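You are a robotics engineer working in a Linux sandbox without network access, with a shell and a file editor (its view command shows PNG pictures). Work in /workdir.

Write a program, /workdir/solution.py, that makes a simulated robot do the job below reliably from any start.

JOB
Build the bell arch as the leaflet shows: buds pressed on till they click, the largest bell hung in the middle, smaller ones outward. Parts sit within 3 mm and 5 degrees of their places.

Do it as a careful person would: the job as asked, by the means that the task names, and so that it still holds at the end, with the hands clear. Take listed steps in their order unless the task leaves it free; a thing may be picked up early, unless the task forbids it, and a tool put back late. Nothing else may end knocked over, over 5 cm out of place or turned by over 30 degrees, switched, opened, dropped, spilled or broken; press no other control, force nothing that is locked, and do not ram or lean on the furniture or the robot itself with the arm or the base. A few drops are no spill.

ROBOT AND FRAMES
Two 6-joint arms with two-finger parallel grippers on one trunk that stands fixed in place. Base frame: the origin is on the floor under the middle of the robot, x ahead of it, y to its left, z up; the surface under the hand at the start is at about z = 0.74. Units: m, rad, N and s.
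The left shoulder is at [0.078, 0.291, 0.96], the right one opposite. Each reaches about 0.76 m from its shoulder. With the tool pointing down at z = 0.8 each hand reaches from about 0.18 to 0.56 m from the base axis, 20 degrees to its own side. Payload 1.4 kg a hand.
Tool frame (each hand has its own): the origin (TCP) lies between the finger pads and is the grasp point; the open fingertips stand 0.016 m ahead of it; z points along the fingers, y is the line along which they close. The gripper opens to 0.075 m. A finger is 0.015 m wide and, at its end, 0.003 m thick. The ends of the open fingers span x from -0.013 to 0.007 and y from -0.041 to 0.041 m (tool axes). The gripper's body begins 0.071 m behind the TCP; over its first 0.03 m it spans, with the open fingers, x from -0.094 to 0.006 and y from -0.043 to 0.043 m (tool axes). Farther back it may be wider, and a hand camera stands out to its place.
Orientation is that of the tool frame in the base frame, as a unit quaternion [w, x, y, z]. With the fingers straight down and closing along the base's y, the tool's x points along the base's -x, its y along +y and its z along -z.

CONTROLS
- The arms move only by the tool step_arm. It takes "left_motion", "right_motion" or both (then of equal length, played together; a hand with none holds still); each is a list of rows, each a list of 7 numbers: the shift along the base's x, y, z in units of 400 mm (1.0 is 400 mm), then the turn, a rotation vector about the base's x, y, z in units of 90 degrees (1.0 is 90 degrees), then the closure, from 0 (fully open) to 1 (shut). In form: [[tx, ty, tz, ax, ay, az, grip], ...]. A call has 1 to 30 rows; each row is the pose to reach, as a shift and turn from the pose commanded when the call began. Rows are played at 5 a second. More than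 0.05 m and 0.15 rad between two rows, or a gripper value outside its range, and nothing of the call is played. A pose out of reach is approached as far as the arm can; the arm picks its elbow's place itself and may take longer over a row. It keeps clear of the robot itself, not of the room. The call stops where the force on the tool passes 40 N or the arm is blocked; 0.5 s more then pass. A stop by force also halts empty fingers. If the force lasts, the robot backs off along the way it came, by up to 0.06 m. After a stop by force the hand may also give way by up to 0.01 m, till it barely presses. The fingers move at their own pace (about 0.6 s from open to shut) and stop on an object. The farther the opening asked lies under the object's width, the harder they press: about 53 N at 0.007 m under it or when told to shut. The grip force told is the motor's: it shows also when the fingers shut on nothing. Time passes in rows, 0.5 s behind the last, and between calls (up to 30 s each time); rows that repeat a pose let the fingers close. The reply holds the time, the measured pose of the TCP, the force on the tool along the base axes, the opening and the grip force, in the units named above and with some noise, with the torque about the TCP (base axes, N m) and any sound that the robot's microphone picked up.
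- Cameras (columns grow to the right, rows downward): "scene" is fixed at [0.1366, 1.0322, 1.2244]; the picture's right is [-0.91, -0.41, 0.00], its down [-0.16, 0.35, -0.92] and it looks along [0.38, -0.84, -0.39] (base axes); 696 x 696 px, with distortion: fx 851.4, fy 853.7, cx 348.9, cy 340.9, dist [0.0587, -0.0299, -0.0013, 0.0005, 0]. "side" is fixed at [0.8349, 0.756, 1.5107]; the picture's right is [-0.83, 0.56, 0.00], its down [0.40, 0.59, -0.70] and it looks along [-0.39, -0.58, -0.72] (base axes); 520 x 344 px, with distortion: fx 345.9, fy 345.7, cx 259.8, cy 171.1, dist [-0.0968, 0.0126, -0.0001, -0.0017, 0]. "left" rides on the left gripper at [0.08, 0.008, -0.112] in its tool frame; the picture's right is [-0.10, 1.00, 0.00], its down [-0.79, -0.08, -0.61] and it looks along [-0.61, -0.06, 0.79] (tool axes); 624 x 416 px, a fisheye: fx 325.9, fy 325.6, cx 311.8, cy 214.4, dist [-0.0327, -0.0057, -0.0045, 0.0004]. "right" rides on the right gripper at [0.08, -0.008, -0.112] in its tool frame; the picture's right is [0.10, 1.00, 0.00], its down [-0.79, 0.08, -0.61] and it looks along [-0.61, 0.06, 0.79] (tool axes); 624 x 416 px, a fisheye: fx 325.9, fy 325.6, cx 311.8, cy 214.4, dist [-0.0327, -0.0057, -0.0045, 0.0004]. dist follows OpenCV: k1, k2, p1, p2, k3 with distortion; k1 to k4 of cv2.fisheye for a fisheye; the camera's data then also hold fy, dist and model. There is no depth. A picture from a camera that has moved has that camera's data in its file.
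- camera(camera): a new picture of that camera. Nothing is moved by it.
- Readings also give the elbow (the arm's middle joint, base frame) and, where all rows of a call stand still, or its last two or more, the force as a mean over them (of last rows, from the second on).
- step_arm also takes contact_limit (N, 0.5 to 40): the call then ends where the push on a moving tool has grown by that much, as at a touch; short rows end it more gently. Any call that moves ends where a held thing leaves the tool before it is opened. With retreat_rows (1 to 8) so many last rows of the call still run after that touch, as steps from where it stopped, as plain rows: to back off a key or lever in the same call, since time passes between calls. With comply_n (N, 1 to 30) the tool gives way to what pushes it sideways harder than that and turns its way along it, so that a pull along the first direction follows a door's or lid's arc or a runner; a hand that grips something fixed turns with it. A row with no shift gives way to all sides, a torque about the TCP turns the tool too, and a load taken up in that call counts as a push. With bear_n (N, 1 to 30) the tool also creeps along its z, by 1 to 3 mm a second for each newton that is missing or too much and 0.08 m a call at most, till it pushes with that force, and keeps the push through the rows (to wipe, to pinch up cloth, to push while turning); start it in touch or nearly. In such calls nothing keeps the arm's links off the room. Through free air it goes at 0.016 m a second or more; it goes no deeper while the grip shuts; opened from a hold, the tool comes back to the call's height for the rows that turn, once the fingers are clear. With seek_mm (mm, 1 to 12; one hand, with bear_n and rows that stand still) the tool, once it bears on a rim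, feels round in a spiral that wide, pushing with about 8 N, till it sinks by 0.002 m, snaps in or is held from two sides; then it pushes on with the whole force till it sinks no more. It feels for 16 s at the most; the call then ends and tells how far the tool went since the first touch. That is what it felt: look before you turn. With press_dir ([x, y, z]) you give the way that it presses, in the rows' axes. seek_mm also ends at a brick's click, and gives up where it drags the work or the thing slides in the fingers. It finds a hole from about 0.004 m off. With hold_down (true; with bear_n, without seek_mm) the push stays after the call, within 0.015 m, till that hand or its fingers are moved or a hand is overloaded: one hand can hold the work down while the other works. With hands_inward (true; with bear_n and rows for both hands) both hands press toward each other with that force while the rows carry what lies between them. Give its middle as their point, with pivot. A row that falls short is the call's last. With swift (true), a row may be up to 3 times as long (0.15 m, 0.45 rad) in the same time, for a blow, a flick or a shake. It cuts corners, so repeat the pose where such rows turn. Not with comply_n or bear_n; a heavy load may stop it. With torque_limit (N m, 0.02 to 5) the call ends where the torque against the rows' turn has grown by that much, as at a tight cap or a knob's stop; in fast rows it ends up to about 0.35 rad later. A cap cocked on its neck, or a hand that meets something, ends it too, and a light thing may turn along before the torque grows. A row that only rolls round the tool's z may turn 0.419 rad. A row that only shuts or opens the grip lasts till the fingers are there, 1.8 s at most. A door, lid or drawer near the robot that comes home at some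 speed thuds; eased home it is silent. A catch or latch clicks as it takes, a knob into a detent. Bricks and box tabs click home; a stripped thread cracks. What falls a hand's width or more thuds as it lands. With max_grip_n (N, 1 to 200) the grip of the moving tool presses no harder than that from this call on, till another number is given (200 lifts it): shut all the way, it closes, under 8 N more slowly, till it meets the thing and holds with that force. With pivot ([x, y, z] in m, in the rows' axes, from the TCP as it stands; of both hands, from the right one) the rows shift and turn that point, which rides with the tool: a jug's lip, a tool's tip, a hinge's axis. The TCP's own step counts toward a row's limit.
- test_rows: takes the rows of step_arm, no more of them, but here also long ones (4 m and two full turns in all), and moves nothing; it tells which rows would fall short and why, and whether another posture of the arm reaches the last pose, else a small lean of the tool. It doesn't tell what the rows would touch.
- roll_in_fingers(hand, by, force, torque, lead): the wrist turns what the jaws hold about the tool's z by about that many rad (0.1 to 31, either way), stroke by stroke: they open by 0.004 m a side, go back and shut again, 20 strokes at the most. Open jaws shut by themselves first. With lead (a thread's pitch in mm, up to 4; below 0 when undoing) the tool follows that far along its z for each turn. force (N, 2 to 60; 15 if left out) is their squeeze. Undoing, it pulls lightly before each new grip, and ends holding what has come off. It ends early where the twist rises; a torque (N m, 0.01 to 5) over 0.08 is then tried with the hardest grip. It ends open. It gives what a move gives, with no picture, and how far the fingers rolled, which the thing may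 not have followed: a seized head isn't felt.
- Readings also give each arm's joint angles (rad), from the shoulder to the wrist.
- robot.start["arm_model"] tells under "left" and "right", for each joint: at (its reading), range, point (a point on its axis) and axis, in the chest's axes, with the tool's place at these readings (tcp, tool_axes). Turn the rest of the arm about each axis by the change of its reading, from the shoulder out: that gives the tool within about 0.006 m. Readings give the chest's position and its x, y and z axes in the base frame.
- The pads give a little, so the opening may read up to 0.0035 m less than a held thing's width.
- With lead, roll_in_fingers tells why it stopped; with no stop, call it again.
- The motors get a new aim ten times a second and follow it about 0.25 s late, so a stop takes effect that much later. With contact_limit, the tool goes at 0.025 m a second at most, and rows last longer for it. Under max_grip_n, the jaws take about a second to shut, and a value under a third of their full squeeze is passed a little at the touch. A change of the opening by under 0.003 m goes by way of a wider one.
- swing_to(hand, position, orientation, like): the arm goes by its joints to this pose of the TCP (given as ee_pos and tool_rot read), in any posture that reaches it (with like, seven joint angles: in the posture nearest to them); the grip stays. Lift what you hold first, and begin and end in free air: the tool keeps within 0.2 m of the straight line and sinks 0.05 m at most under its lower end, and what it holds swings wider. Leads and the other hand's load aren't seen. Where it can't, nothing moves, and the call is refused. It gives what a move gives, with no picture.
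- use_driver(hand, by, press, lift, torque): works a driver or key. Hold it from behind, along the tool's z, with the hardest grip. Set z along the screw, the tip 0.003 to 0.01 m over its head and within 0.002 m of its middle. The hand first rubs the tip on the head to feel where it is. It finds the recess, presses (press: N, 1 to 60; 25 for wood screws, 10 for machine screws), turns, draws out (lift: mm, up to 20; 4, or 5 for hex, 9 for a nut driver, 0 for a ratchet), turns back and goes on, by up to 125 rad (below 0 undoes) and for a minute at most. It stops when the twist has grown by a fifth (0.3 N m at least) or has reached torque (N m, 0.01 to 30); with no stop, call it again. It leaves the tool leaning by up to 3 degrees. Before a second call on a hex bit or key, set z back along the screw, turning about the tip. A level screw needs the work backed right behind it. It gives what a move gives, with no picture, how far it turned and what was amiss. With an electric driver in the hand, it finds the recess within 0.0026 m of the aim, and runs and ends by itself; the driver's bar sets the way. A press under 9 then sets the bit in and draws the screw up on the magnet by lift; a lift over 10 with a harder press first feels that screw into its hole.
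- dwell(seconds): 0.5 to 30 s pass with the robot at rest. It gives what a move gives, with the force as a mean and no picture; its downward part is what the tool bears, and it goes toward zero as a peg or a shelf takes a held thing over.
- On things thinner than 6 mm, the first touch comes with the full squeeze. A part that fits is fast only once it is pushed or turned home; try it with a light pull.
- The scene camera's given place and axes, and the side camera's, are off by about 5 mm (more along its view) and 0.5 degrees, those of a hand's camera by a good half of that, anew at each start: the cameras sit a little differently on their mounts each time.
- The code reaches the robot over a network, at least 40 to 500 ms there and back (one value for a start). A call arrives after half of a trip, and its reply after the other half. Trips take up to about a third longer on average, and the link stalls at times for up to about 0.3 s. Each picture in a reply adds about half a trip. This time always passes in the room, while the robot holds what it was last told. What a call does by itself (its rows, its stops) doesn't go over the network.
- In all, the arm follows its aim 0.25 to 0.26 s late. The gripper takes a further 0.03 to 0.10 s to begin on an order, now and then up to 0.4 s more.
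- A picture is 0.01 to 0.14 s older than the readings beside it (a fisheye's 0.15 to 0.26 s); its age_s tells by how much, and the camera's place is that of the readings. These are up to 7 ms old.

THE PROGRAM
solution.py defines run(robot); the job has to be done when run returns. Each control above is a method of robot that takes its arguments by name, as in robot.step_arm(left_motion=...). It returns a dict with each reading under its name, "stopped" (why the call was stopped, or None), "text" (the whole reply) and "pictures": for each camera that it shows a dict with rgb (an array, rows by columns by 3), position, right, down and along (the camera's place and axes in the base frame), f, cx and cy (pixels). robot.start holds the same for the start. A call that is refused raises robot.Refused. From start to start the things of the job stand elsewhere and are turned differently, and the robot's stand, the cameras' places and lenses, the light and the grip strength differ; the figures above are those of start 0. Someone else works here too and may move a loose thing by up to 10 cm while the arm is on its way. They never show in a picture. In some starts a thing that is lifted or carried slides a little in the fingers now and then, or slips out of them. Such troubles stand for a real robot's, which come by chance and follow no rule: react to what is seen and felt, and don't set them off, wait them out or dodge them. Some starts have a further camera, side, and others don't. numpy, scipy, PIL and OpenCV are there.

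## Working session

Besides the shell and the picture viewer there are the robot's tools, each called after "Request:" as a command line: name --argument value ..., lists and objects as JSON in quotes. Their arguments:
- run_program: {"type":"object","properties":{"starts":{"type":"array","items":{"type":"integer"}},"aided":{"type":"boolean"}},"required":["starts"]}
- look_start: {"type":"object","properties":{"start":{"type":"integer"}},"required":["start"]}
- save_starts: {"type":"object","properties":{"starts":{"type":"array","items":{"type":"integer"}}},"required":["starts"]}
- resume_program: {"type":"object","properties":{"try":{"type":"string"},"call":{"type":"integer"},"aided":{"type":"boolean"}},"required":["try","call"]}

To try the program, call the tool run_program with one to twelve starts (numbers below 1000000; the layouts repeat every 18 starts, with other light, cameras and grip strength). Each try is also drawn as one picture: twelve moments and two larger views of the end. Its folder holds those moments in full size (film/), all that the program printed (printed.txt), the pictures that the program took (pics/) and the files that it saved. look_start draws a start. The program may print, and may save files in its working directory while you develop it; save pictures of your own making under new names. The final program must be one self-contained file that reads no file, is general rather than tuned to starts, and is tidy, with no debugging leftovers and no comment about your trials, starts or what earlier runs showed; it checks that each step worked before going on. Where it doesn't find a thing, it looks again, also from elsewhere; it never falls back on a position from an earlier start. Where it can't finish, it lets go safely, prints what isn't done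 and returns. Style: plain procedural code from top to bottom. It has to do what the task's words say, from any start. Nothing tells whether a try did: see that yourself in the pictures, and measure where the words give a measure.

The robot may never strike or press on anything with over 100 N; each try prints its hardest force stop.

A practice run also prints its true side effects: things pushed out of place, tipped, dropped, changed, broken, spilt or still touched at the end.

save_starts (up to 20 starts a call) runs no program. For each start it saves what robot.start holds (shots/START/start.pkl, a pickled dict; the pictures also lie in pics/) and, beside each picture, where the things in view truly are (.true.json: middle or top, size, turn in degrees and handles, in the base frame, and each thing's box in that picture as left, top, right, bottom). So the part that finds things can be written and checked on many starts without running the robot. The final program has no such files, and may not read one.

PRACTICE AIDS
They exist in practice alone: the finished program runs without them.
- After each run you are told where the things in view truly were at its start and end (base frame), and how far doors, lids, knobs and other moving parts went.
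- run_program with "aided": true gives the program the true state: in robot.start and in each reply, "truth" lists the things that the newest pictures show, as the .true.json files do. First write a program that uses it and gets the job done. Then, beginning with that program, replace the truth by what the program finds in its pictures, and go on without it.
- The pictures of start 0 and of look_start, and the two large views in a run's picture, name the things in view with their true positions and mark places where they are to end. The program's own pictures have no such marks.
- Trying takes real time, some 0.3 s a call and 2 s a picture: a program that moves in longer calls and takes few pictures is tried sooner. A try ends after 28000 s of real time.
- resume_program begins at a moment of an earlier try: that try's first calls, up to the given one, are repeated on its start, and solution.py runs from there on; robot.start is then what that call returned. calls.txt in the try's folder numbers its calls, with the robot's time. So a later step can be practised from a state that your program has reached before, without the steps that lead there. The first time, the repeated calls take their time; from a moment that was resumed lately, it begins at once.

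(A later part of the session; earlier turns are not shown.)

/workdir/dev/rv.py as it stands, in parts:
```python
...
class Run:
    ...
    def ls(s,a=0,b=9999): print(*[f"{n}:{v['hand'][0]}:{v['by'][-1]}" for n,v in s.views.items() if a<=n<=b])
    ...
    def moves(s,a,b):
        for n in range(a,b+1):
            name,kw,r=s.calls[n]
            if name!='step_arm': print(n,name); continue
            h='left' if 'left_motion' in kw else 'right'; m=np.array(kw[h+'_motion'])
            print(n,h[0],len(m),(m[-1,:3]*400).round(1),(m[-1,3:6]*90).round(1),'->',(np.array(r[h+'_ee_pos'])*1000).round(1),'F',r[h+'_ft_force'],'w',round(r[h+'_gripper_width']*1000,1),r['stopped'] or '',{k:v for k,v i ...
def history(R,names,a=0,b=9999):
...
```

```bash
cd /workdir; cat src/80_skills.py
```

```text
# ---------------------------------------------------------------- keeping things in sight

def refit(job, thing, views, shift=0.004):
    """Fit a loose thing anew where it is believed to lie. False if it is not there."""
    if thing.kind in ("plinth", "lintel"):
        found = match_shape(job, thing, thing.T, views, [shift, shift, 0.0015, 0.01, 0.02, 0.02], (14, 7, 4, 2), 150, 4.0)
    else:
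        found = settled_match(job, thing, thing.T, views, shift, (14, 7, 4, 2), 150)
        found = polish(job, thing, found, views) if found["match"] > 0.25 and len(views) == 1 else found
        unturned = match_shape(job, thing, thing.T, views, np.minimum(resting_spread(thing.T, shift), 0.02), (14, 7, 4, 2), 150)
        found = unturned if thing.T[2, 2] < 0.9 and unturned["match"] > found["match"] - 0.08 else found
    if found["match"] < 0.3 or found["count"] < 25:
        return False
    flipped = thing.kind in BELLS and thing.T[:3, 1] @ found["T"][:3, 1] < 0
    thing.T, thing.match = found["T"] @ frame(turn(2, np.pi * flipped)), found["match"]
    return True


def holds(arm):
    return arm.opening > arm.least_opening


def fit_held(job, arm, view):
    """Update where the held thing sits in the fingers, allowing for a slip. False if it is neither there nor screened."""
    thing, back, first = arm.held, inverse(arm.mount), arm.first_grasp
    pivot = inverse(first)[:3, 3]
    targets = [(view, job.shapes[thing.kind], screens(job, view, thing))]
    spin = 0.15 * np.abs(first[:3, 2]) * (thing.kind in BELLS)
    tries = []
    for slack, reaches in ((1, (6, 4, 2, 2)), (3, (14, 7, 3, 2)), (8, (36, 16, 8, 4, 2))):
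        spread = np.r_[0.0006 * slack, 0.0005, 0.0006 * slack, np.array([0.02, 0.03 * slack, 0.02]) + spin]
        found = fit(targets, lambda x: [back @ nudged(first, x, pivot)], spread, reaches=reaches, guesses=100 * slack)
        tries.append(dict(found, match=found["match"] - 0.04 * (slack > 1), slipped=slack > 1))
    found = best_match(tries)
    if not holds(arm) or found["match"] < 0.27 or tries[0]["count"] < 30:
        return holds(arm) and tries[0]["count"] < 30
    arm.grasp = nudged(first, found["x"], pivot)
    arm.first_grasp = arm.grasp if found["slipped"] else first
    thing.T, thing.match = pose(arm) @ arm.grasp, found["match"]
    return True


def arch_parts(job, *kinds):
    return [thing for thing in job.things if (thing.placed or thing.kind == "plinth") and thing.kind in (kinds or KIT)]


def fit_body(job, view, body, riders, point, spread, searches=((1, (10, 6, 3, 2)), (4, (32, 12, 6, 3, 2)))):
    """Fit some things as one body that turns about this point, and move its riders along. False if it is not seen there."""
    centre, back = frame(p=point), inverse(view["T"])
    targets = [(view, job.shapes[thing.kind], screens(job, view, thing)) for thing in body]

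    def change(x):
        return nudged(centre, x) @ inverse(centre)

    tries = [fit(targets, lambda x: back @ change(x) @ np.array([thing.T for thing in body]), slack * np.array(spread),
                 reaches=reaches, guesses=150 * slack) for slack, reaches in searches]
    found = tries[-1] if tries[-1]["match"] > tries[0]["match"] + 0.04 else tries[0]
    if found["match"] < 0.33 or found["count"] < 40:
        return False
    for thing in riders:
        thing.T, thing.match = change(found["x"]) @ thing.T, found["match"]
    return True


def fit_support(job, view, kind, point):
    """Update the pose of what a part of this kind is to sit on. The posts have some play, and the lintel may lean."""
    if kind in BELLS:
        return fit_body(job, view, arch_parts(job, "lintel"), arch_parts(job, "lintel", "bud", *BELLS), point,
                        [0.002, 0.002, 0.0015, 0.006, 0.02, 0.008])
    plinth, posts = things_of(job, "plinth")[0], arch_parts(job, "post")
    for post in posts:
        post.T = in_socket(plinth.T, post.slot)
    if not fit_body(job, view, arch_parts(job, "plinth", "post", "lintel"), arch_parts(job), point, [0.002, 0.002, 0.001, 0.004, 0.004, 0.008]):
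        return False
    for post in posts * (kind != "post"):
        fit_body(job, view, [post], [post], post.T[:3, 3], [0.0003, 0.0003, 1e-5, 1e-4, 1e-4, 1e-4], [(1, (3, 2))])
    return True


def seated(job, thing, view):
    """Whether the picture shows a part at its place in the arch."""
    if not fit_support(job, view, thing.kind, middle_of(thing)):
        return False
    spot = places_of(job, thing.kind)[thing.slot]
    thing.T = spot.T
    spread = [0.003, 0.003, 0.002, 0.2, 0.2, 0.2] if thing.kind in BELLS else [0.0015] * 3 + [0.01] * 3
    found = match_shape(job, thing, spot.T, [view], spread, (12, 6, 3, 2), 200)
    miss = misfit(spot.T, found["T"], spot.pivot)
    print("  check", thing.kind, round(found["match"], 2), found["count"], miss[:3] * 1000, miss[3:] / DEG)
    return found["match"] > 0.33 and found["count"] > 30 and np.linalg.norm(miss[:2]) < 0.009 and abs(miss[2]) < 0.005


def confirm(job, thing, views):
    """Whether one of these views, or else of four new ones, shows a part at its place."""
    if any(seated(job, thing, view) for view in views if in_picture(view, pixels_of(view, middle_of(thing)))):
        return True
    for count in range(4):
        views += filter(None, [look_at(job, middle_of(thing), views[len(views) - count:], 0.22, thing)])
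        if views and seated(job, thing, views[-1]):
            return True
    return False


def check_placed(job, thing, views):
    """A part that no picture shows at its place is searched for. If it lies nowhere else either, it stays in doubt."""
    thing.seen = confirm(job, thing, views)
    if not thing.seen and not lose(job, thing):
        job.things.append(thing)
    thing.placed = True


# ---------------------------------------------------------------- taking and leaving

def let_go(job, arm, wider=0.014):
    """Open the fingers and draw them back."""
    if arm.held is not None:
        arm.held.T = pose(arm) @ arm.grasp
    arm.held = None
    set_fingers(job, arm, min(arm.opening + wider, FULL_OPENING), max_grip_n=200)
    glide(job, arm, backed(pose(arm)), 0.012)


def lookout(job, arm, thing, tool):
    """A pose above the grip from which the thing can be seen with the fingers well clear of it."""
    tools = np.array([shifted(backed(tool, back), rise * UP) for back, rise in ((0.07, 0.01), (0.06, 0.0), (0.045, 0.0))])
    marks = rate(job, arm, tools[:, None], np.full(len(tools), arm.asked), obstacles(job, arm, thing))
    return tools[np.argmax(np.minimum(marks, 0.8))]


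def take(job, move):
    """Close the fingers on a thing. False if that has to be planned anew."""
    arm, thing, grip = job.arms[move.hand], move.thing, move.grip
    planned, arm.asked = thing.T, grip.gap
    if not (park(job, other_arm(job, arm)) and travel(job, arm, lookout(job, arm, thing, move.take))):
        job.refused.append((move.hand, move.take))
        return False
    views, local = [], inverse(planned) @ move.take
    for shift, back in ((0.004, 0.03), (0.002, 0.012)):
        views.append(take_view(job, arm))
        if not refit(job, thing, views, shift):
            glide(job, arm, backed(pose(arm), 0.03), 0.012)
            job.refused.append((move.hand, move.take))
            if thing.placed:
                check_placed(job, thing, views)
            else:
                lose(job, thing)
            return False
        change = misfit(planned, thing.T, grip.point)
        if len(views) == 1 and (np.linalg.norm(change[:3]) > 0.008 or np.linalg.norm(change[3:]) > 0.25):
            return False
        glide(job, arm, backed(thing.T @ local, back), 0.01)
        settle(job, arm, backed(thing.T @ local, back), 0.003)
    if glide(job, arm, thing.T @ local):
        settle(job, arm, thing.T @ local, 0.0012)
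        set_fingers(job, arm, 0.0, max_grip_n=grip.force)
    print("  take", misfit(pose(arm), thing.T @ local)[:3] * 1000, round(arm.opening * 1000, 1), round(thing.match, 2))
    move.origin, move.take = thing.T, pose(arm)
    if not grip.widths[0] < arm.opening + 0.001 < grip.widths[1]:
        let_go(job, arm, grip.gap - arm.opening)
        job.refused.append((move.hand, move.take))
        return False
    grasp = inverse(pose(arm)) @ thing.T
    arm.held, arm.grasp, arm.least_opening = thing, shifted(grasp, (0, -apply(grasp, grip.point)[1], 0)), 0.5 * grip.widths[0] - 0.001
    arm.first_grasp, arm.heard, thing.moves = arm.grasp, "", thing.moves + 1
    return True


def spot_now(job, move):
    return places_of(job, move.thing.kind)[move.spot.slot] if move.spot.goal else move.spot


def key_points(arm, spot):
    """The points of the held thing that have to be exact, in the tool's frame."""
    return apply(arm.grasp, [SPAN * MM * Y_AXIS, -SPAN * MM * Y_AXIS] if arm.held.kind == "lintel" else [spot.pivot])


def aim_for(job, arm, move):
    """The tool's pose in which the held thing is at its spot."""
    kind, spot = move.thing.kind, spot_now(job, move)
    tool = spot.T @ inverse(move.spot.T) @ move.leave
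    held = tool @ arm.grasp
    if kind == "lintel":
        tool = spot.T @ inverse(arm.grasp)
    elif kind in BELLS and spot.goal:
        tool = frame(turn(2, 0.6 * wrap(np.arctan2(*(spot.T[:3, :2].T @ held[:3, 1])), np.pi))) @ tool
    elif not move.pitch:
        tool = frame(rotation(np.cross(held[:3, 2], spot.T[:3, 2]))) @ tool
    tool = shifted(tool, apply(spot.T, spot.pivot) - apply(tool @ arm.grasp, spot.pivot))
    skin = job.shapes[kind]["spots"]
    return shifted(tool, (not spot.goal) * (apply(spot.T, skin)[:, 2].min() - apply(tool @ arm.grasp, skin)[:, 2].min()) * UP)


def line_up(job, arm, move, by, tolerance, hover=None):
    """Bring the held thing to its goal shifted by so much, going by pictures of both. Returns the tool's aim, or None."""
    tool = shifted(aim_for(job, arm, move), by)
    for _ in range(3):
        settle(job, arm, tool, max(tolerance, 0.001), key_points(arm, move.spot), hover)
        view, spot = take_view(job, arm), spot_now(job, move)
        if clicked(arm) or not (fit_held(job, arm, view) and fit_support(job, view, arm.held.kind, apply(spot.T, spot.pivot))):
            return None
        before, tool = tool, shifted(aim_for(job, arm, move), by)
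        if joint_room(arm, solve_joints(arm.base, tool)) < 0:
            return None
        if max(np.linalg.norm(misfit(before, tool, point)[:3]) for point in key_points(arm, move.spot)) < max(0.003, 2 * tolerance):
            break
    settle(job, arm, tool, tolerance, key_points(arm, move.spot), hover)
    return tool if holds(arm) else None


def enter(job, arm, tool, points):
    """Lower the held part from over the pose where it begins to enter till it is well in. False if it catches."""
    depth, slack = (0.012, 0.005) if arm.held.kind == "lintel" else (0.007, 0.003)
    for _ in range(3):
        sink(job, arm, points.mean(0), max(height_over(arm, tool, points.mean(0)[None]) + depth, 0.002))
        if height_over(arm, tool, points) < slack - depth or clicked(arm):
            return True
    return False


def press_on(job, arm):
    """Press the held bud straight down, a little harder each time, till it clicks; then ease off. False if it does not click."""
    start, point = pose(arm), arm.grasp[None, :3, 3]
    for push in (0.005, 0.005, 0.006, 0.007, 0.008, 0.008, 0.008):
        if not clicked(arm):
            glide(job, arm, shifted(start, (height_over(arm, start, point) - push) * UP), 0.003, touching=True)
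            print("  press", misfit(pose(arm), start, point[0])[:3] * 1000, arm.force, arm.heard.split())
    play(job, arm, [posture(arm)])
    return clicked(arm)


def push_home(job, arm, tool, points):
    """Push a post or the lintel, once it has entered, down to its seat. False if it sticks on the way."""
    height = height_over(arm, tool, points)
    for _ in range(5):
        glide(job, arm, shifted(tool, max(height - 0.014, -0.004) * UP), 0.004, touching=True)
        before, height = height, height_over(arm, tool, points)
        print("  home", round(height * 1000, 1), misfit(pose(arm), tool, points.mean(0))[:3] * 1000, arm.force)
        if before < 0.01 and height < 0.002 or height > before - 0.002:
            break
    return height < 0.008


def lower_onto(job, arm, move):
    """Lower the held part into its hole or onto its pins. Where it catches, lift it and try beside."""
    entry = ENTRY[arm.held.kind] * MM
    if line_up(job, arm, move, move.spot.approach[-1], 0.003) is None:
        return False
    for ahead, aside in ((0, 0), (-1, 0), (1, 0), (0, 0), (0, 1), (0, -1), (-2, 0), (2, 0), (1, 1), (-1, -1), (1, -1), (-1, 1)):
        across = unit(pose(arm)[:3, 1] * [1, 1, 0])
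        beside = 0.001 * aside * across + 0.0012 * ahead * np.cross(across, UP)
        tool = line_up(job, arm, move, entry * UP + beside, 0.0003, 0.007)
        if tool is None or clicked(arm):
            return clicked(arm)
        points, home = key_points(arm, move.spot), shifted(tool, -entry * UP)
        entered = enter(job, arm, tool, points)
        print("  lower", ahead, aside, entered, misfit(pose(arm), tool, points.mean(0))[:3] * 1000, arm.force, arm.heard.split())
        if entered and arm.held.kind == "bud" and press_on(job, arm):
            return True
        if entered and arm.held.kind != "bud" and push_home(job, arm, home, points) and is_down(job, arm, move):
            return True
        glide(job, arm, shifted(tool, 0.007 * UP), 0.005)
    return False


def is_down(job, arm, move):
    """Whether a picture agrees that the held part has gone down, rather than having slid up in the fingers."""
    view, spot = take_view(job, arm), spot_now(job, move)
    if holds(arm) and fit_held(job, arm, view):
        fit_support(job, view, arm.held.kind, spot.T[:3, 3])
    height = height_over(arm, spot_now(job, move).T @ inverse(arm.grasp), key_points(arm, spot))
    print("  down", round(height * 1000, 1))
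    return height < (0.007 if arm.held.kind == "lintel" else 0.01)


def hang(job, arm, move):
    """Pass the held bell's ring over the hook's tip and down into its dip. Where a picture does not show it there, go back and try anew."""
    for _ in range(3):
        way = spot_now(job, move).approach[::-1]
        tool = line_up(job, arm, move, way[0], 0.0015)
        if tool is None:
            return False
        for by in way[1:] - way[0]:
            glide(job, arm, shifted(tool, by), 0.005)
            print("  glide", misfit(pose(arm), shifted(tool, by), key_points(arm, move.spot)[0])[:3] * 1000)
            if not holds(arm):
                return False
            settle(job, arm, shifted(tool, by), 0.002, key_points(arm, move.spot))
        view = take_view(job, arm)
        fit_held(job, arm, view)
        fit_support(job, view, arm.held.kind, middle_of(arm.held))
        ahead, aside, above = apply(inverse(spot_now(job, move).T) @ pose(arm) @ arm.grasp, move.spot.pivot) - move.spot.pivot
        print("  hang", np.array([ahead, aside, above]) * 1000)
        if holds(arm) and ahead > -0.005 and abs(aside) < 0.006 and -0.004 < above < 0.012:
            return True
        for by in way[-2::-1] - way[0]:
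            glide(job, arm, shifted(tool, by), 0.005)
    return False


def set_down(job, arm, move):
    """Put the held thing at a resting place and see how it has settled. False if it did not get there."""
    if not travel(job, arm, shifted(aim_for(job, arm, move), 0.025 * UP)):
        return False
    fit_held(job, arm, take_view(job, arm))
    tool = aim_for(job, arm, move)
    tool = shifted(tool, max(FELT_TOP + 0.006 - (apply(tool, HAND_BALLS[:, :3])[:, 2] - HAND_BALLS[:, 3]).min(), 0) * UP)
    glide(job, arm, shifted(tool, 0.008 * UP))
    settle(job, arm, shifted(tool, 0.008 * UP), 0.003, [TCP, arm.grasp[:3, 3]])
    if not holds(arm):
        return False
    glide(job, arm, shifted(tool, -0.003 * UP), 0.004)
    let_go(job, arm, move.grip.gap - arm.opening)
    move.thing.T = shifted(move.spot.T, (middle_of(move.thing) - apply(move.spot.T, MIDDLE[move.thing.kind] * MM * UP)) * [1, 1, 0] * (not move.pitch))
    if not refit(job, move.thing, [take_view(job, arm)], 0.006):
        lose(job, move.thing)
    return True


def put_in(job, arm, move):
    """Bring the held part into the arch and let it go there. False if it is still in the hand or was lost on the way."""
    thing, start = move.thing, move.spot.approach[-1]
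    if not (travel(job, arm, shifted(aim_for(job, arm, move), start)) and (hang if thing.kind in BELLS else lower_onto)(job, arm, move)):
        return False
    let_go(job, arm, 0.012)
    thing.T, thing.slot = spot_now(job, move).T, move.spot.slot
    check_placed(job, thing, [take_view(job, arm)])
    return True


def loose_buds(job):
    """How many of the buds on the arch were heard to pop and have not clicked again."""
    return max(len(arch_parts(job, "bud")) - job.clicks, 0)


def press_buds(job):
    """While a bud is loose, grip each in turn and press it."""
    for bud in arch_parts(job, "bud") * 2:
        if loose_buds(job) and any(bud is thing for thing in job.things):
            options, clicks = choices(job, bud, places_of(job, "bud")[bud.slot]), job.clicks
            move = safest_move(job, bud, options, [options], [])
            if move.risk < 100 and take(job, move):
                if job.clicks <= clicks:
                    press_on(job, job.arms[move.hand])
                print("  pressed", job.clicks)
                let_go(job, job.arms[move.hand], 0.012)


def find_arch(job):
    """Look at the plinth anew. If it has been moved, search for it and take the parts on it along."""
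    plinth = things_of(job, "plinth")[0]
    view = look_at(job, middle_of(plinth), [])
    if view is None or fit_support(job, view, "post", middle_of(plinth)):
        return
    if not lose(job, plinth):
        job.things.append(plinth)
    for thing in arch_parts(job, *STEPS):
        thing.T = things_of(job, "plinth")[0].T @ inverse(plinth.T) @ thing.T


def do_move(job, move):
    """One pick and place. A thing that cannot be left as planned goes back to where it lay."""
    arm, thing = job.arms[move.hand], move.thing
    if not take(job, move):
        return
    glide(job, arm, shifted(pose(arm), lying_at(thing.T).approach[0]))
    if fit_held(job, arm, take_view(job, arm)) and (put_in if move.spot.goal else set_down)(job, arm, move):
        return
    set_fingers(job, arm, 0.0)
    print("  failed", arm.opening, arm.heard.split())
    back = SimpleNamespace(**dict(vars(move), spot=new_spot(move.origin, []), leave=move.take, pitch=0))
    if holds(arm):
        job.refused.append((move.hand, move.leave))
    if not any(holds(arm) and set_down(job, arm, back) for _ in range(2)):
        let_go(job, arm, 0.03)
        lose(job, thing)
    if move.spot.goal:
        find_arch(job)


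# ---------------------------------------------------------------- setting the arch upright

CREST_CLEAR, TIP_BACK = 0.024, 0.013


def upright_lintel(plinth, x=(0.0, 0.0, 0.0)):
    """The lintel's pose over the plinth when the arch leans, twists and sways by so much."""
    return (plinth @ frame(turn(1, x[0]) @ turn(2, x[1]), np.array([SOCKET_X, 0, 35]) * MM)
            @ frame(p=(0, x[2], (SHOULDER - ENTRY["post"]) * MM)))


def fit_lean(job, view):
    """Update the plinth and what stands on it. Returns how far the lintel lies off its place."""
    plinth, lintel, back = things_of(job, "plinth")[0], things_of(job, "lintel")[0], inverse(view["T"])

    def place(x):
        return np.array([nudged(plinth.T, x), upright_lintel(nudged(plinth.T, x), x[6:])])

    found = fit([(view, job.shapes[thing.kind], screens(job, view, thing)) for thing in (plinth, lintel)], lambda x: back @ place(x),
                [0.003, 0.003, 0.002, 0.005, 0.005, 0.008, 0.03, 0.01, 0.001], reaches=(20, 10, 5, 3, 2), guesses=400)
    if found["match"] > 0.33:
        change = place(found["x"])[1] @ inverse(lintel.T)
        for thing in arch_parts(job, "lintel", "bud", *BELLS):
            thing.T = change @ thing.T
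        plinth.T = place(found["x"])[0]
    print("  lean", round(found["match"], 2), found["x"][6:] * [1 / DEG, 1 / DEG, 1000], found["doubt"][6] / DEG)
    return (lintel.T - upright_lintel(plinth.T))[:3, 3]


def crest_push(job):
    """The mark, arm and tool pose (in the plinth's frame) that are best for touching the upright crest with the shut fingertips."""
    plinth = things_of(job, "plinth")[0]
    R = plinth.T[:3, :3].T @ np.array([tool_axes(yaw * DEG, tilt * DEG) for yaw in range(-60, 61, 10) for tilt in range(0, 46, 5)])
    tips = np.vstack([job.shapes[finger]["spots"] for finger in ("finger_a", "finger_b")]) @ R.transpose(0, 2, 1)
    lowest = tips[..., 2].min(1)
    foremost = np.where(tips[..., 2] < lowest[:, None] + 0.018, tips[..., 0], -1).max(1)
    local = upright_lintel(frame()) @ frame(R, np.array([CREST_X[0], 18, 37]) * MM - np.c_[foremost, 0.016 * R[:, 1, 2], lowest])
    ways = np.stack([plinth.T @ shifted(local, by) for by in (TIP_BACK * X_AXIS, -CREST_CLEAR * X_AXIS, 0.03 * UP - CREST_CLEAR * X_AXIS)], 1)
    solids = obstacles(job, job.arms["left"], *things_of(job, "lintel"))
    return best_of(job, lambda arm: rate(job, arm, ways, np.zeros(len(R)), solids) - np.abs(R[:, 0, 1]) + 0.5 * R[:, 0, 2], local)


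def straighten(job):
    """Tip the arch back as far as its play allows and ease it forward again: so its pegs come to bear on the backs of their holes."""
    plinth, (mark, arm, local) = things_of(job, "plinth")[0], crest_push(job)
    arm.asked = 0.0
    print("  crest", mark, arm.hand, local[:3, 2])
    if np.isinf(mark) or not (park(job, other_arm(job, arm)) and travel(job, arm, plinth.T @ shifted(local, 0.03 * UP - CREST_CLEAR * X_AXIS))):
        return
    fit_lean(job, take_view(job, arm))
    clear, back = (plinth.T @ shifted(local, by * X_AXIS) for by in (-CREST_CLEAR, TIP_BACK))
    glide(job, arm, clear)
    settle(job, arm, clear, 0.002)
    for step in (0.002, 0.002, 0.001):
        glide(job, arm, back, step, touching=True)
    print("  pushed", misfit(pose(arm), back)[:3] * 1000, arm.force)
    fit_lean(job, take_view(job, arm))
    glide(job, arm, clear, 0.0008)
    glide(job, arm, backed(clear), 0.012)


def set_upright(job):
    """The posts have play in their sockets, so the bells' weight can leave the arch leaning. Returns the last view of it, in a list."""
    plinth = things_of(job, "plinth")[0]
    for _ in range(3):
        straighten(job)
        view = look_at(job, apply(plinth.T, 0.11 * UP), [], 0.3)
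        job.lean = abs(fit_lean(job, view) @ plinth.T[:3, 0]) if view else np.inf
        if job.lean < 0.002:
            break
    return [view] if view else []
```

```bash
cd /workdir; cat src/85_plinth.py src/90_main.py
```

```text
# ---------------------------------------------------------------- bringing the plinth within reach
# The plinth is too wide for the fingers. It is pinched by the wall of a socket, and that end is lifted a little and drawn along.

WALL_GAP, TOW_LIFT, TOW_STROKE = 0.031, 0.01, 0.07


def socket_mouth(slot):
    return np.array([SOCKET_X, slot * SPAN, 35]) * MM


def lies_flat(job, T):
    return T[2, 2] > np.cos(3 * DEG) and all(on_board(job, apply(T, socket_mouth(slot)), -0.015) for slot in (-1, 1))


def laid_flat(T):
    return flat_frame(*T[:2, 3], FELT_TOP, yaw_of(T))


def can_build(job):
    """Whether the plinth lies flat on the board and the hands can reach all places of the arch."""
    plinth = things_of(job, "plinth")[0]
    bare = SimpleNamespace(**dict(vars(job), things=[plinth] + things_of(job, "leaflet")))
    return lies_flat(job, plinth.T) and all(choices(future, new_thing(kind, None), spot).risks.min() < 0.8
                                            for kind in STEPS for future in [when_due(bare, kind)] for spot in goals_of(future, kind))


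def towed(job, T, slot, by):
    """The plinth's pose when a socket is drawn by so much. It trails like a cart, more sharply while it overhangs the board."""
    axle = 0.34 if on_board(job, apply(T, socket_mouth(-slot)), 0.03) else 0.22
    for _ in range(10):
        T = nudged(T, np.r_[by, 0, 0, -slot * (by @ T[:3, 0]) / axle] / 10, socket_mouth(slot))
    return T


def wall_pinches(slot):
    """Tool poses, in the plinth's frame, with the corner of one fingertip deep in a socket and the other finger outside."""
    poses = []
    for outward, headings in ((slot * Y_AXIS, (0, np.pi)), (X_AXIS, (np.pi / 2, -np.pi / 2))):
        for heading, tilt in ((heading, tilt * DEG) for heading in headings for tilt in range(16, 53, 6)):
            R, sunk = tool_axes(heading, tilt), 0.007 * turn(2, heading) @ (np.cos(2 * tilt), 0, np.sin(2 * tilt))
            poses.append(frame(R, socket_mouth(slot) + (WALL_GAP / 2 - 0.001) * outward - sunk - R @ (0.0065, 0, 0.016)))
    return np.array(poses)


def best_hitch(job, T, slot, by, solids):
    """The mark, arm and tool pose that are best for drawing a socket by so much."""
    local = wall_pinches(slot)
    tools, ends = T @ local, towed(job, T, slot, by) @ local
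    ways = np.stack([tools, backed(tools), ends, backed(ends)], 1)
    return best_of(job, lambda arm: rate(job, arm, ways, np.full(len(local), WALL_GAP), solids) - 1.5 * np.abs(local[:, 2, 2] + 0.83), tools)


def plan_tow(job):
    """Short strokes (socket, shift, plinth's pose after) that bring the plinth behind the board's ribs.

    While one end is too far out to be reached, the other is drawn past its goal.
    """
    T, strokes = laid_flat(things_of(job, "plinth")[0].T), []
    goal = job.board @ (flat_frame(0.008, 0, 0, np.pi) if T[:3, 0] @ job.board[:3, 0] < -0.5 else flat_frame(0.035, 0, 0, 0))
    solids = fixed_solids("left") + solids_of(things_of(job, "leaflet")[0])
    for _ in range(15):
        misses = [(slot, (apply(goal, socket_mouth(slot) + past * slot * Y_AXIS) - apply(T, socket_mouth(slot))))
                  for past in (0.0, 0.035) for slot in (-1, 1)]
        misses = sorted(misses[:2], key=lambda miss: -np.linalg.norm(miss[1])) + misses[2:] * (not lies_flat(job, T))
        options = ((slot, unit(miss) * min(np.linalg.norm(miss), TOW_STROKE)) for slot, miss in misses
                   if np.linalg.norm(miss) > 0.012 and (lies_flat(job, T) or miss @ T[:3, 1] * slot > -0.3 * np.linalg.norm(miss)))
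        slot, by = next((option for option in options if best_hitch(job, T, *option, solids)[0] > 0.2), (0, None))
        if not slot:
            break
        T = towed(job, T, slot, by)
        strokes.append((slot, by, T))
    return strokes


def plan_clearing(job, strokes):
    """A move that takes a part out of the way of the plinth or of the hand that draws it, or None."""
    swept = [solid(T, (0, 0, 0.03), (0.05, 0.195, 0.05), 0.012) for _, _, T in strokes]
    swept += [solid(frame(), apply(T, socket_mouth(slot)) - back * by + (-0.06, 0, 0.17), (0.1, 0.06, 0.1), 0.012)
              for slot, by, T in strokes for back in (0, 1)]
    done = SimpleNamespace(**dict(vars(job), things=[new_thing("plinth", strokes[-1][2])] + job.things))
    for thing in (thing for thing in job.things if thing.kind in STEPS and thing.moves < 3):
        if gaps(apply(thing.T, job.shapes[thing.kind]["skin"])[None], 0.0, swept)[0] < 0:
            future = when_due(done, thing.kind)
            future.reserved = [(R, centre, half, 0.025) for R, centre, half, _ in swept]
            move = plan_route(future, thing, choices(job, thing, lying_at(thing.T)), [choices(future, thing, spot) for spot in goals_of(future, thing.kind)])
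            if move:
                return move
    return None


def refit_plinth(job, views, guesses, slot):
    """Fit the plinth from each of some poses, turning about a socket, and keep the best. False if the pictures show it at none."""
    plinth, tries = things_of(job, "plinth")[0], []
    for T in guesses:
        tilt = 0.008 if lies_flat(job, T) else 0.06
        tries.append(match_shape(job, plinth, T, views, [0.004, 0.004, 0.002 + tilt / 15, tilt, tilt, 0.04], (24, 12, 6, 3, 2), 300, 4.0, socket_mouth(slot)))
    found = best_match(tries)
    print("  plinth", [round(t["match"], 2) for t in tries])
    if found["match"] > 0.42:
        plinth.T = laid_flat(found["T"]) if lies_flat(job, found["T"]) else found["T"]
    return found["match"] > 0.42


def tow(job, slot, by):
    """One stroke, pulling till the soft arm has got there. The plinth is then looked at anew."""
    plinth = things_of(job, "plinth")[0]
    mark, arm, tool = best_hitch(job, plinth.T, slot, by, obstacles(job, job.arms["left"], plinth))
    grip = SimpleNamespace(gap=WALL_GAP, point=(inverse(plinth.T) @ tool)[:3, 3], widths=(0.011, 0.024), force=200)
    print("  hitch", round(mark, 2), arm.hand, np.arccos(-tool[2, 2]) / DEG)
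    if np.isinf(mark) or not take(job, SimpleNamespace(thing=plinth, hand=arm.hand, grip=grip, take=tool)):
        return
    start, local = plinth.T, inverse(plinth.T) @ pose(arm)
    for share in (0, 0, 0, 0.35, 0.7, 1, 1, 1):
        aim = shifted(towed(job, start, slot, share * by) @ local, TOW_LIFT * UP)
        if not (holds(arm) and glide(job, arm, aim, 0.006, touching=True)):
            break
    print("  drawn", misfit(pose(arm), aim) * np.repeat([1000, 1 / DEG], 3), arm.force, arm.opening)
    glide(job, arm, shifted(pose(arm), -1.2 * TOW_LIFT * UP), 0.004)
    let_go(job, arm, 0.006)
    views = [take_view(job, arm)]
    views += filter(None, [look_at(job, middle_of(plinth), views, 0.3)])
    guesses = [nudged(plinth.T, np.r_[0, 0, 0, 0, 0, yaw * DEG], socket_mouth(slot)) for yaw in (0, -5, 5)]
    if not refit_plinth(job, views, guesses + [laid_flat(T) for T in guesses] + [start], slot):
        lose(job, plinth)


def bring_plinth(job):
    """The first step of the leaflet. A plinth that lies too far out or askew is drawn in, as far as that succeeds."""
    while "plinth" not in missing(job) or search(job, "plinth"):
        strokes = plan_tow(job) if job.tows < 30 and not can_build(job) else []
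        if not strokes:
            return True
        job.tows += 1
        move = plan_clearing(job, strokes)
        if move:
            do_move(job, move)
        else:
            tow(job, *strokes[0][:2])
    return False


# ---------------------------------------------------------------- the job

STEPS = ("post", "lintel", "bud", "large", "medium", "small", "tiny")


def prepare(robot):
    """Look the table over, find the arms' errors and find the things."""
    shapes = make_shapes()
    job = SimpleNamespace(robot=robot, shapes=shapes, grips=usable_grips(shapes), things=[], refused=[], reserved=[],
                          early=False, lean=np.inf, tows=0, clicks=0, arms={hand: new_arm(robot.start, hand) for hand in HANDS}, safe_height=0.86)
    views = survey(job)
    for hand in HANDS:
        calibrate_mount(job, job.arms[hand], [view for view in views if view["hand"] == hand])
    calibrate_arms(job, views)
    find_leaflet(job, views)
    find_things(job, views)
    return job


def left_to_do(job):
    return [kind for kind in STEPS if len(arch_parts(job, kind)) < KIT[kind]]


def next_move(job, kind):
    for thing in job.things:
        if thing.kind in BELLS and not thing.placed and thing.T[2, 2] < 0.9:
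            add_rim_grips(job, thing)
    return (kind in STEPS[:2] and plan_fetch(job)) or plan_move(job, kind)


def put_all_in(job, kind):
    """One step of the leaflet. False if it cannot be finished."""
    doubts = 0
    for _ in range(30):
        if not arch_parts(job, "post") and not bring_plinth(job):
            break
        loose = [thing for thing in things_of(job, kind) if not thing.placed]
        if kind not in left_to_do(job) or doubts > 1 or not (loose or search(job, kind)):
            break
        move = next_move(job, kind)
        if move:
            do_move(job, move)
        elif loose:
            print("no move", kind)
            doubts += 1
            lose(job, loose[0])
    return kind not in left_to_do(job)


def build_arch(job):
    """Take the steps in their order, and hang anew any bell that the last look does not find at its place."""
    if not all(search(job, kind) for kind in ("plinth", "post") if kind in missing(job)):
        return
    for _ in range(3):
        for kind in STEPS:
            if not put_all_in(job, kind):
                return
            press_buds(job)
        views = set_upright(job)
        for thing in arch_parts(job, *BELLS):
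            check_placed(job, thing, views)
        if not left_to_do(job) and not loose_buds(job):
            return


def run(robot):
    job = prepare(robot)
    build_arch(job)
    for arm in job.arms.values():
        park(job, arm)
    for kind in left_to_do(job):
        print("Not done:", KIT[kind] - len(arch_parts(job, kind)), "of", KIT[kind], kind)
    for thing in arch_parts(job, *STEPS):
        if not thing.seen:
            print("Not done: a", thing.kind, "was not seen at its place")
    if loose_buds(job):
        print("Not done: a bud came loose and did not click again")
    if job.lean > 0.003:
        print("Not done: the arch was not seen to stand upright")
```

```bash
cd /workdir; ls runs | tail -14; sed -n 1,200p runs/016_start62/dbg.txt | cut -c1-170 | grep -v "^  \(home\|lower\)" | head -70; cat dev/t97.py; cat dev/top.py | head -40
```

```text
015_start50
015_start51
016_start54
016_start55
016_start56
016_start58
016_start62
016_start66
016_start68
016_start70
016_start71
016_start74
016_start84
016_start86
found [('lea', 0), ('pli', 73), ('lin', 68), ('pos', 63), ('tin', 56), ('med', 59), ('tin', 58), ('bud', 59), ('lar', 58), ('sma', 59), ('bud', 63), ('med', 59), ('sma', 
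#28 t53 r224 post goal -1 left pin 10 p0.0 m0.2 from [231. -10. 839.]
  take [-0.2  0.9  1. ] 8.6 0.68
  down -2.1
  check post 0.53 195 [-0.3  0.1 -0.7] [-0.9  1.2 -0. ]
#53 t120 r309 post rest left belly 114 p0.0 m1.3 from [537. 201. 754.]
  take [-1.2  0.5 -0.4] 25.2 0.39
#73 t171 r381 post rest right pin 50 p0.0 m0.7 from [416. -83. 778.]
  take [ 0.5 -0.3 -0.5] 8.9 0.75
#95 t221 r450 post goal 1 left pin 10 p0.0 m0.1 from [329.  36. 841.]
  take [-0.3  0.9  0.6] 8.6 0.58
  down -0.9
  check post 0.5 189 [ 0.2 -0.4 -0.8] [1.4 1.8 0. ]
#192 t377 r673 lintel rest left crest 0 p0.0 m0.5 from [254. 242. 784.]
  take [-0.5 -1.1  0.3] 7.7 0.67
#210 t412 r721 lintel rest left crest 0 p0.0 m0.5 from [388. 247. 813.]
  take [-0.5 -0.   0.3] 7.7 0.5
#228 t442 r767 lintel rest left crest 0 p0.0 m0.5 from [387. 248. 810.]
  take [-0.2  1.1 -0.3] 7.7 0.49
#245 t468 r806 lintel rest left crest 0 p0.0 m0.6 from [387. 197. 811.]
  take [-0.6  0.   0.2] 7.7 0.52
#263 t495 r847 lintel rest left crest 0 p0.0 m0.6 from [387. 199. 812.]
  take [0.7 0.  0.6] 7.7 0.51
#281 t522 r890 lintel rest left crest 0 p0.0 m0.7 from [387. 197. 811.]
  take [-0.1  0.2  0.7] 7.7 0.5
#299 t550 r934 lintel rest left crest 0 p0.0 m0.7 from [386. 197. 812.]
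  take [-0.1  0.8 -0.4] 7.7 0.5
  failed 0.0 []
  LOSE #312-353 lintel [388. 197. 849.] [ 146. -130.  768.]
no move lintel
  LOSE #353-359 lintel [ 146. -130.  768.] [337. 296. 781.]
#359 t716 r1140 lintel rest left crest 0 p0.0 m0.6 from [337. 296. 781.]
#361 t723 r1147 lintel rest left crest 0 p0.0 m0.6 from [345. 290. 783.]
  take [-0.  -0.3  0.6] 0.0 0.54
#370 t737 r1165 lintel rest left crest 0 p0.0 m0.6 from [345. 290. 783.]
  LOSE #376-390 lintel [344. 291. 785.] [157.  -7. 777.]
no move lintel
  LOSE #390-434 lintel [157.  -7. 777.] [ 140. -144.  779.]
Not done: 1 of 1 lintel
Not done: 2 of 2 bud
Not done: 1 of 1 large
Not done: 2 of 2 medium
Not done: 2 of 2 small
Not done: 2 of 2 tiny
Not done: the arch was not seen to stand upright
end 435 945.7 1397 left ['lintel', 'bud', 'large', 'medium', 'small', 'tiny']
from top import *
job=load_state(sys.argv[1],int(sys.argv[2])); kind=sys.argv[3]
for th in things_of(job,kind):
    if th.placed: continue
    print('thing',middle_of(th)*1000,th.T[2,2],th.moves)
    take=choices(job,th,lying_at(th.T)); G=job.grips[kind]
    for sp in goals_of(job,kind):
        go=choices(job,th,sp); print(' goal',sp.slot,sp.T[:3,3]*1000)
        tot=take.risks+go.risks
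        for k in np.argsort(tot)[:6]:
            h,i=divmod(k,len(G)); arm=job.arms[HANDS[h]]
            if np.isfinite(tot[k]): print('   ',HANDS[h],G[i].name,G[i].tilt,take.risks[k].round(2),go.risks[k].round(2),solve_joints(arm.base,go.tools[k])/DEG)
        for k in np.argsort(go.risks)[:4]:
            h,i=divmod(k,len(G)); print('     bestgoal',HANDS[h],G[i].name,G[i].tilt,take.risks[k].round(2),go.risks[k].round(2))
m=plan_move(job,kind); print(m.hand,m.grip.name,m.grip.tilt,m.spot.goal,m.risk)
from rv import *
GR=usable_grips(SH)
def load_world(n):
    job=SimpleNamespace(shapes=SH,grips={k:list(v) for k,v in GR.items()},refused=[],reserved=[],early=False,tows=0,clicks=0,lean=9); job.arms,job.board,job.things=pickle.load(open(f'../tmp/world{n}.pkl','rb'))
    for t in job.things: vars(t).update({k:v for k,v in vars(new_thing(t.kind,t.T)).items() if k not in vars(t)})
    return job
def load_state(run,n):
    return SimpleNamespace(shapes=SH,grips={k:list(v) for k,v in GR.items()},**pickle.load(open(f'../runs/{run}/state{n}.pkl','rb')))
def top(job,label='',extra=(),K=520):
    im=np.full((int(.75*K),int(1.35*K),3),(190,150,110),np.uint8)
    def px(p): p=np.atleast_2d(p); return np.c_[(.85-p[:,1])*K,(.87-p[:,0])*K].astype(np.int32)
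    def poly(T,x,y,c,fill=True):
        P=px(apply(T,[(a*x,b*y,0) for a,b in((1,1),(1,-1),(-1,-1),(-1,1))])); cv2.fillPoly(im,[P],c) if fill else cv2.polylines(im,[P],True,c)
    poly(job.board,.16,.43,(90,110,170)); poly(frame(),.162,.48,(60,60,60))
    for s in(1,-1):
        poly(job.board@frame(p=(.1,s*.26,0)),.02,.02,(160,110,60)); poly(job.board@frame(p=(-.0655,s*.1,0)),.015,.005,(160,110,60))
        for r in(.535,.655): cv2.circle(im,tuple(px(np.array([.06,s*.3,0]))[0].tolist()),int(r*K),(220,220,220))
    for t in job.things:
        c={'plinth':(90,30,20),'lintel':(130,40,30),'post':(20,20,20),'leaflet':(255,255,255),'bud':(255,120,0)}.get(t.kind,(255,230,0))
        if t.kind=='plinth':
            poly(t.T,.05,.195,c); [cv2.circle(im,tuple(px(apply(t.T,(.018,s*.165,0)))[0].tolist()),4,(0,0,0),-1) for s in(1,-1)]; continue
        for p in px(apply(t.T,SH[t.kind]['spots'][::2])): cv2.circle(im,tuple(p.tolist()),0,c)
    for T,x,y in extra: poly(T,x,y,(0,255,0),False)
    cv2.putText(im,str(label),(4,16),0,.6,(0,0,0),2); return im
if __name__=='__main__': sheet([top(load_world(int(a)),a) for a in sys.argv[1:]],'a',2,1)
```

```bash
cd /workdir; grep -n -A22 "lintel" runs/016_start70/dbg.txt | cut -c1-170 | head -70; cat dev/rv.py
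```

```text
20:#137 t278 r596 lintel rest left crest 0 p0.0 m0.5 from [258. 247. 784.]
21-  take [-0.5  0.2  0.6] 7.8 0.61
22:#156 t313 r648 lintel goal 0 left hooks 35 p0.0 m0.3 from [386. 248. 811.]
23-  take [-1.  -1.7 -2.1] 64.7 0.52
24:#164 t326 r670 lintel rest left crest 0 p0.0 m0.6 from [387. 247. 810.]
25-  take [ 0.  -0.1  0.4] 7.8 0.5
26-  failed 0.0078 []
27:#184 t356 r714 lintel rest left crest 0 p0.0 m0.7 from [386. 248. 812.]
28-  take [-1.4  0.1 -0.6] 7.8 0.51
29-  failed 0.0078 []
30:#202 t380 r756 lintel rest left crest -15 p0.0 m0.7 from [384. 248. 812.]
31-  take [ 1.2 -1.2 -0.5] 7.8 0.48
32-  failed 0.0078 []
33:#223 t408 r803 lintel rest left crest 15 p0.0 m0.8 from [382. 246. 811.]
34-  take [-0.7  0.2 -0.3] 7.8 0.53
35-  failed 0.0078 []
36:#242 t435 r846 lintel rest left crest -15 p0.0 m0.9 from [381. 248. 811.]
37-  take [-1.1  0.3  0. ] 7.8 0.52
38-  failed 0.0078 []
39:#263 t468 r894 lintel rest left crest 0 p0.0 m1.0 from [379. 245. 811.]
40-  take [-0.1  0.1  0.3] 7.8 0.52
41-  failed 0.0078 []
42:#282 t498 r942 lintel goal 0 left hooks 35 p0.0 m1.0 from [378. 249. 811.]
43-  take [-1.1 -1.6 -1.3] 46.7 0.5
44-  lower 0 0 True [ 0.5  0.1 14.3] [-0.9 -0.4 -1.4] []
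45-  home 5.4 [ 1.  -3.2 -3.2] [ 4.7 -0.1  0.5]
46-  home -0.0 [-3.1 -0.5  0.3] [ 4.2 -0.6  0.4]
47-  down 0.4
48:  check lintel 0.59 683 [ 0.8  0.2 -0.9] [ 0.  -0.7  0. ]
49-#318 t552 r1032 bud goal -1 right base 30 p0.0 m0.2 from [359. -36. 774.]
50-#321 t560 r1040 bud goal -1 right base 30 p0.0 m0.2 from [358. -36. 775.]
51-  take [-1.5 -1.1  0.3] 20.6 0.73
52-  lower 0 0 False [-10.  -11.1  -0.5] [-1.9 -3.4 12.7] []
53-  lower -1 0 True [-5.1 -7.4 10. ] [6.1 5.  6.3] ['snap']
54-  check bud 0.58 82 [ 0.1 -1.7  1.8] [-0.   0.1 -0. ]
55-#383 t640 r1197 bud rest left side 86 p0.0 m1.3 from [284. 513. 771.]
56-  take [-2.5 -2.3 -2.8] 20.3 0.67
57-#406 t684 r1263 bud rest left side 65 p18.0 m0.9 from [244. 458. 770.]
58-  take [ 0.1 -1.4 -3. ] 20.9 0.79
59-#428 t719 r1316 bud goal 1 left base 30 p0.0 m0.2 from [285. 520. 776.]
60-  take [-1.7  0.4  0.3] 20.6 0.79
61-  lower 0 0 True [-0.3  0.2  4.7] [-4.7  0.1 -1.5] []
62-  press [0.2 0.1 5.7] [-0.6 -0.2  1.4] []
63-  press [-4.  -0.6  7.7] [2.4 0.5 4.9] ['snap']
64-  check bud 0.61 84 [ 0.7 -0.   0.2] [ 0.2 -0.5  0. ]
65-#454 t753 r1373 large goal 0 left ring 30 p0.0 m0.2 from [360. 569. 774.]
66-  take [-0.6 -0.7 -1.7] 21.5 0.75
67-  glide [-0.1 -0.1  1.2]
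68-  glide [ 0.3 -0.   0.7]
69-  glide [-0.4  0.2  0.9]
70-  hang [ 0.4 -1.2  4. ]
from lib import *
import copy
_f='/workdir/tmp/shapes.pkl'
if not os.path.exists(_f) or os.path.getmtime(_f)<max(os.path.getmtime(f'/workdir/src/{k}.py') for k in('15_sizes','20_shapes')): pickle.dump(make_shapes(),open(_f,'wb'))
SH=pickle.load(open(_f,'rb'))
class Run:
    def __init__(s,name):
        s.L=read(name); s.calls={}; s.views={}; n=0; last=None
        for e in s.L[1:]:
            if e[0]=='view':
                n=e[1]['n']-1; s.views[n+1]=dict(e[1],state=e[2])
                if last: s.views[last]['after']=e[2]
                last=n+1
            else: n+=1; s.calls[n]=e
    def job(s,n,after=False):
        v=s.views[n]; job=SimpleNamespace(shapes=SH,**copy.deepcopy(v['state'])); arm=job.arms[v['hand']]
        view=hand_view(job,arm,s.calls[n][2]['pictures'][v['hand']])
        if after and 'after' in v:
            job=SimpleNamespace(shapes=SH,**copy.deepcopy(v['after'])); a=job.arms[v['hand']]; a.read,a.side=arm.read,arm.side; arm=a
        if arm.held is not None: arm.held.T=pose(arm)@arm.grasp
        return job,arm,view
    def truth(s,n): return s.calls[n][2].get('truth',[])
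    def ls(s,a=0,b=9999): print(*[f"{n}:{v['hand'][0]}:{v['by'][-1]}" for n,v in s.views.items() if a<=n<=b])
    def pic(s,n,K=1,centre=None,size=None,after=True,plain=False):
        job,arm,view=s.job(n,after)
        im=draw(view,[] if plain else [(SH[t.kind],inverse(view['T'])@t.T,screens(job,view,t)) for t in job.things]+[(sh,T,[]) for sh,T in view['fingers']],K,flip=False)
        if size:
            c=np.array(centre if centre is not None else (312,250),float)
            if len(c)==3: c=pixels_of(view,c)
            c=(c*K).astype(int); im=np.pad(im,((size,size),(size,size),(0,0)))[c[1]+size//2:c[1]+size//2+size,c[0]+size//2:c[0]+size//2+size]
        im=np.ascontiguousarray(im[::-1,::-1]); cv2.putText(im,str(n),(3,14),0,.5,(255,255,255),1); return im
    def moves(s,a,b):
        for n in range(a,b+1):
            name,kw,r=s.calls[n]
            if name!='step_arm': print(n,name); continue
            h='left' if 'left_motion' in kw else 'right'; m=np.array(kw[h+'_motion'])
            print(n,h[0],len(m),(m[-1,:3]*400).round(1),(m[-1,3:6]*90).round(1),'->',(np.array(r[h+'_ee_pos'])*1000).round(1),'F',r[h+'_ft_force'],'w',round(r[h+'_gripper_width']*1000,1),r['stopped'] or '',{k:v for k,v in r.items() if not k.startswith(('left','right','chest')) and k not in('stopped','clock','truth','pictures','taken') or ' hand ' in k} or '',{k:v for k,v in kw.items() if 'motion' not in k} or '')
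def history(R,names,a=0,b=9999):
    seen={}
    for n in sorted(R.views):
        for t in R.truth(n):
            if any(k in t['name'] for k in names) and a<=n<=b:
                key=(t['name'],tuple(t['centre']),t.get('tilt'))
                if key not in seen: seen[key]=n; print(n,t['name'][-8:],[round(v*1000) for v in t['centre']],t['yaw'],t.get('tilt'),end=' | ')
    print()
```

```bash
cd /workdir/dev; cat > t101.py <<'E'
from rv import *
R=Run('016_start70'); R.moves(156,184); R.ls(150,184)
history(R,['lintel'],130,300)
E
python t101.py | cut -c1-220; python t97.py 016_start62 210 lintel; python t97.py 016_start70 156 lintel; python top.py 8 16 17 >/dev/null; cat t90.py
```

```text
156 camera
157 l 16 [-94.5  14.3 -27.3] [-40.9 -14.1  86.4] -> [305.6 259.7 879.8] F [3.5, -1.4, 1.5] w 64.7  {'stops so far': '1, the hardest at 40 N'} 
158 camera
159 l 7 [ 17.3  -9.7 -52.1] [1.4 1.2 0.2] -> [325.9 248.9 832.2] F [1.0, 1.8, 2.8] w 64.7  {'stops so far': '1, the hardest at 40 N'} 
160 camera
161 l 3 [ 22.2 -10.7  -4.9] [-1.7 -1.8 -1. ] -> [335.  243.7 817.4] F [-3.9, 0.9, 0.0] w 64.7  {'stops so far': '1, the hardest at 40 N'} 
162 l 3 [  7.4   1.6 -11. ] [ 1.3 -0.2  0.9] -> [343.4 242.8 809.5] F [-0.2, 0.5, -0.6] w 64.7 stopped in row 3 (left hand): the force on the tool passed its limit at 40 N (the readings are from after the stop); the comm
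163 l 2 [-0.  0. -0.] [ 0.  0. -0.] -> [343.3 242.8 809.5] F [-0.1, 0.5, -1.8] w 64.7  {'stops so far': '2, the hardest at 40 N'} {'max_grip_n': 200}
164 l 5 [-17.9  10.8  46.6] [-0.4 -1.4 -0.6] -> [318.1 253.4 849. ] F [-0.5, -1.9, -2.6] w 64.7  {'stops so far': '2, the hardest at 40 N'} 
165 l 21 [68.9 -8.6 65.5] [ 39.4  14.9 -86.8] -> [388.6 246.  920. ] F [-4.8, 1.2, -0.8] w 25.8  {'stops so far': '2, the hardest at 40 N'} 
166 camera
167 l 6 [ -3.9   3.9 -59.5] [-1.1  1.2  0.5] -> [389.7 247.2 870.3] F [-0.2, 0.0, 2.1] w 25.8  {'stops so far': '2, the hardest at 40 N'} 
168 camera
169 l 3 [ -0.8  -1.  -16. ] [ 1.8 -0.8  0.8] -> [390.1 246.4 853.9] F [0.4, -0.3, 1.6] w 25.8  {'stops so far': '2, the hardest at 40 N'} 
170 l 3 [  1.7   1.5 -12.9] [-1.5  0.3 -0.5] -> [391.5 247.6 841.7] F [0.4, -1.3, 3.0] w 25.8  {'stops so far': '2, the hardest at 40 N'} 
171 l 3 [ 2.5 -0.7  3.2] [-0.2 -0.9 -0. ] -> [392.3 247.3 841.9] F [-0.6, -0.6, 1.6] w 25.8  {'stops so far': '2, the hardest at 40 N'} 
172 l 2 [ 0.1 -0.   0.2] [-0. -0.  0.] -> [392.7 247.2 841.8] F [1.4, -2.2, 5.1] w 7.8  {'stops so far': '2, the hardest at 40 N'} {'max_grip_n': 200.0}
173 l 2 [ 0. -0.  0.] [-0. -0.  0.] -> [392.7 247.2 841.8] F [0.8, -1.6, 4.2] w 7.8  {'stops so far': '2, the hardest at 40 N'} {'max_grip_n': 200.0}
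174 l 6 [ 6.3  0.2 53.1] [-0.6 -2.1  0.2] -> [388.6 248.5 872.4] F [0.3, -1.1, -5.9] w 7.8  {'stops so far': '2, the hardest at 40 N'} 
175 camera
176 l 2 [-5.9  1.1 -7. ] [ 0.4  1.4 -0.1] -> [388.7 248.2 872.4] F [2.0, -1.0, -2.4] w 7.8  {'stops so far': '2, the hardest at 40 N'} 
177 l 4 [  6.6  -6.4 -14.2] [ 2.9 -0.8  0.2] -> [391.3 242.6 866.3] F [-2.5, 1.0, -1.6] w 7.8  {'stops so far': '2, the hardest at 40 N'} 
178 camera
179 l 3 [ -7.7  10.4 -23.1] [ 1.   1.5 -0.5] -> [388.8 247.  847.7] F [-0.5, -0.1, -0.2] w 7.8  {'stops so far': '2, the hardest at 40 N'} 
180 l 3 [ 7.3 -2.3 15.2] [-0.9 -3.1 -0.4] -> [391.9 246.9 848.7] F [3.8, -2.1, -2.6] w 7.8  {'stops so far': '2, the hardest at 40 N'} 
181 l 4 [ -9.6  -3.3 -28.5] [-1.   3.9 -0.1] -> [390.9 246.7 843.2] F [0.4, 0.5, 4.3] w 7.8  {'stops so far': '2, the hardest at 40 N'} 
182 l 2 [ 3.9 -1.2  6.3] [-0.3 -1.   0. ] -> [392.9 246.4 842. ] F [-0.3, -0.7, 0.6] w 25.8  {'stops so far': '2, the hardest at 40 N'} {'max_grip_n': 200}
183 l 5 [ 2.3 -8.7 63.2] [-0.7 -2.1  0.6] -> [391.9 242.5 890.7] F [-0.6, 1.3, -2.8] w 25.8  {'stops so far': '2, the hardest at 40 N'} 
184 camera
150:l:set_down 156:l:set_down 158:l:take 160:l:take 166:l:take 168:l:take 175:l:do_move 178:l:set_down 184:l:set_down
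134 lintel [240, 248, 799] -90.0 0 | 148 lintel [240, 247, 832] -90.0 0 | 150 lintel [369, 256, 842] -112.0 1 | 156 lintel [370, 254, 825] -113.0 0 | 175 lintel [366, 255, 855] -113.0 0 | 178 lintel [369, 251, 849] -113.
thing [388.34 247.36 812.9 ] 0.9995090309832969 1
 goal 0 [400.84 251.05 926.38]
    left hooks 28 0.37 0.13 [-14.22  -5.87 121.65  37.76   5.71  14.25]
     bestgoal left hooks 35 inf 0.05
     bestgoal left hooks 35 inf 0.05
     bestgoal left hooks 42 inf 0.06
     bestgoal left hooks 42 inf 0.06
left crest 0 False 0.49684446196942317
thing [386.4  247.6  811.06] 0.999928769998376 1
 goal 0 [406.85 248.34 921.1 ]
    left hooks 35 0.27 0.05 [-16.18  -9.8  128.96  27.96   9.16  13.76]
    left hooks 35 0.29 0.05 [ -6.68 -12.04 130.88  27.36   3.93   5.77]
    left hooks 28 0.3 0.13 [-14.95  -4.13 121.54  36.42   6.89  13.64]
    left hooks 28 0.31 0.12 [ -6.14  -6.09 123.4   35.84   2.95   5.72]
     bestgoal left hooks 35 0.29 0.05
     bestgoal left hooks 35 0.27 0.05
     bestgoal left hooks 42 inf 0.06
     bestgoal left hooks 42 inf 0.06
left hooks 35 True 0.3388705083301758
from rv import *
R=Run(sys.argv[1]); ns=[int(a) for a in sys.argv[2:]]; ns=[min(k for k in R.views if k>=n) for n in ns]
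sheet([R.pic(n,1) for n in ns],'a',3,1)
```

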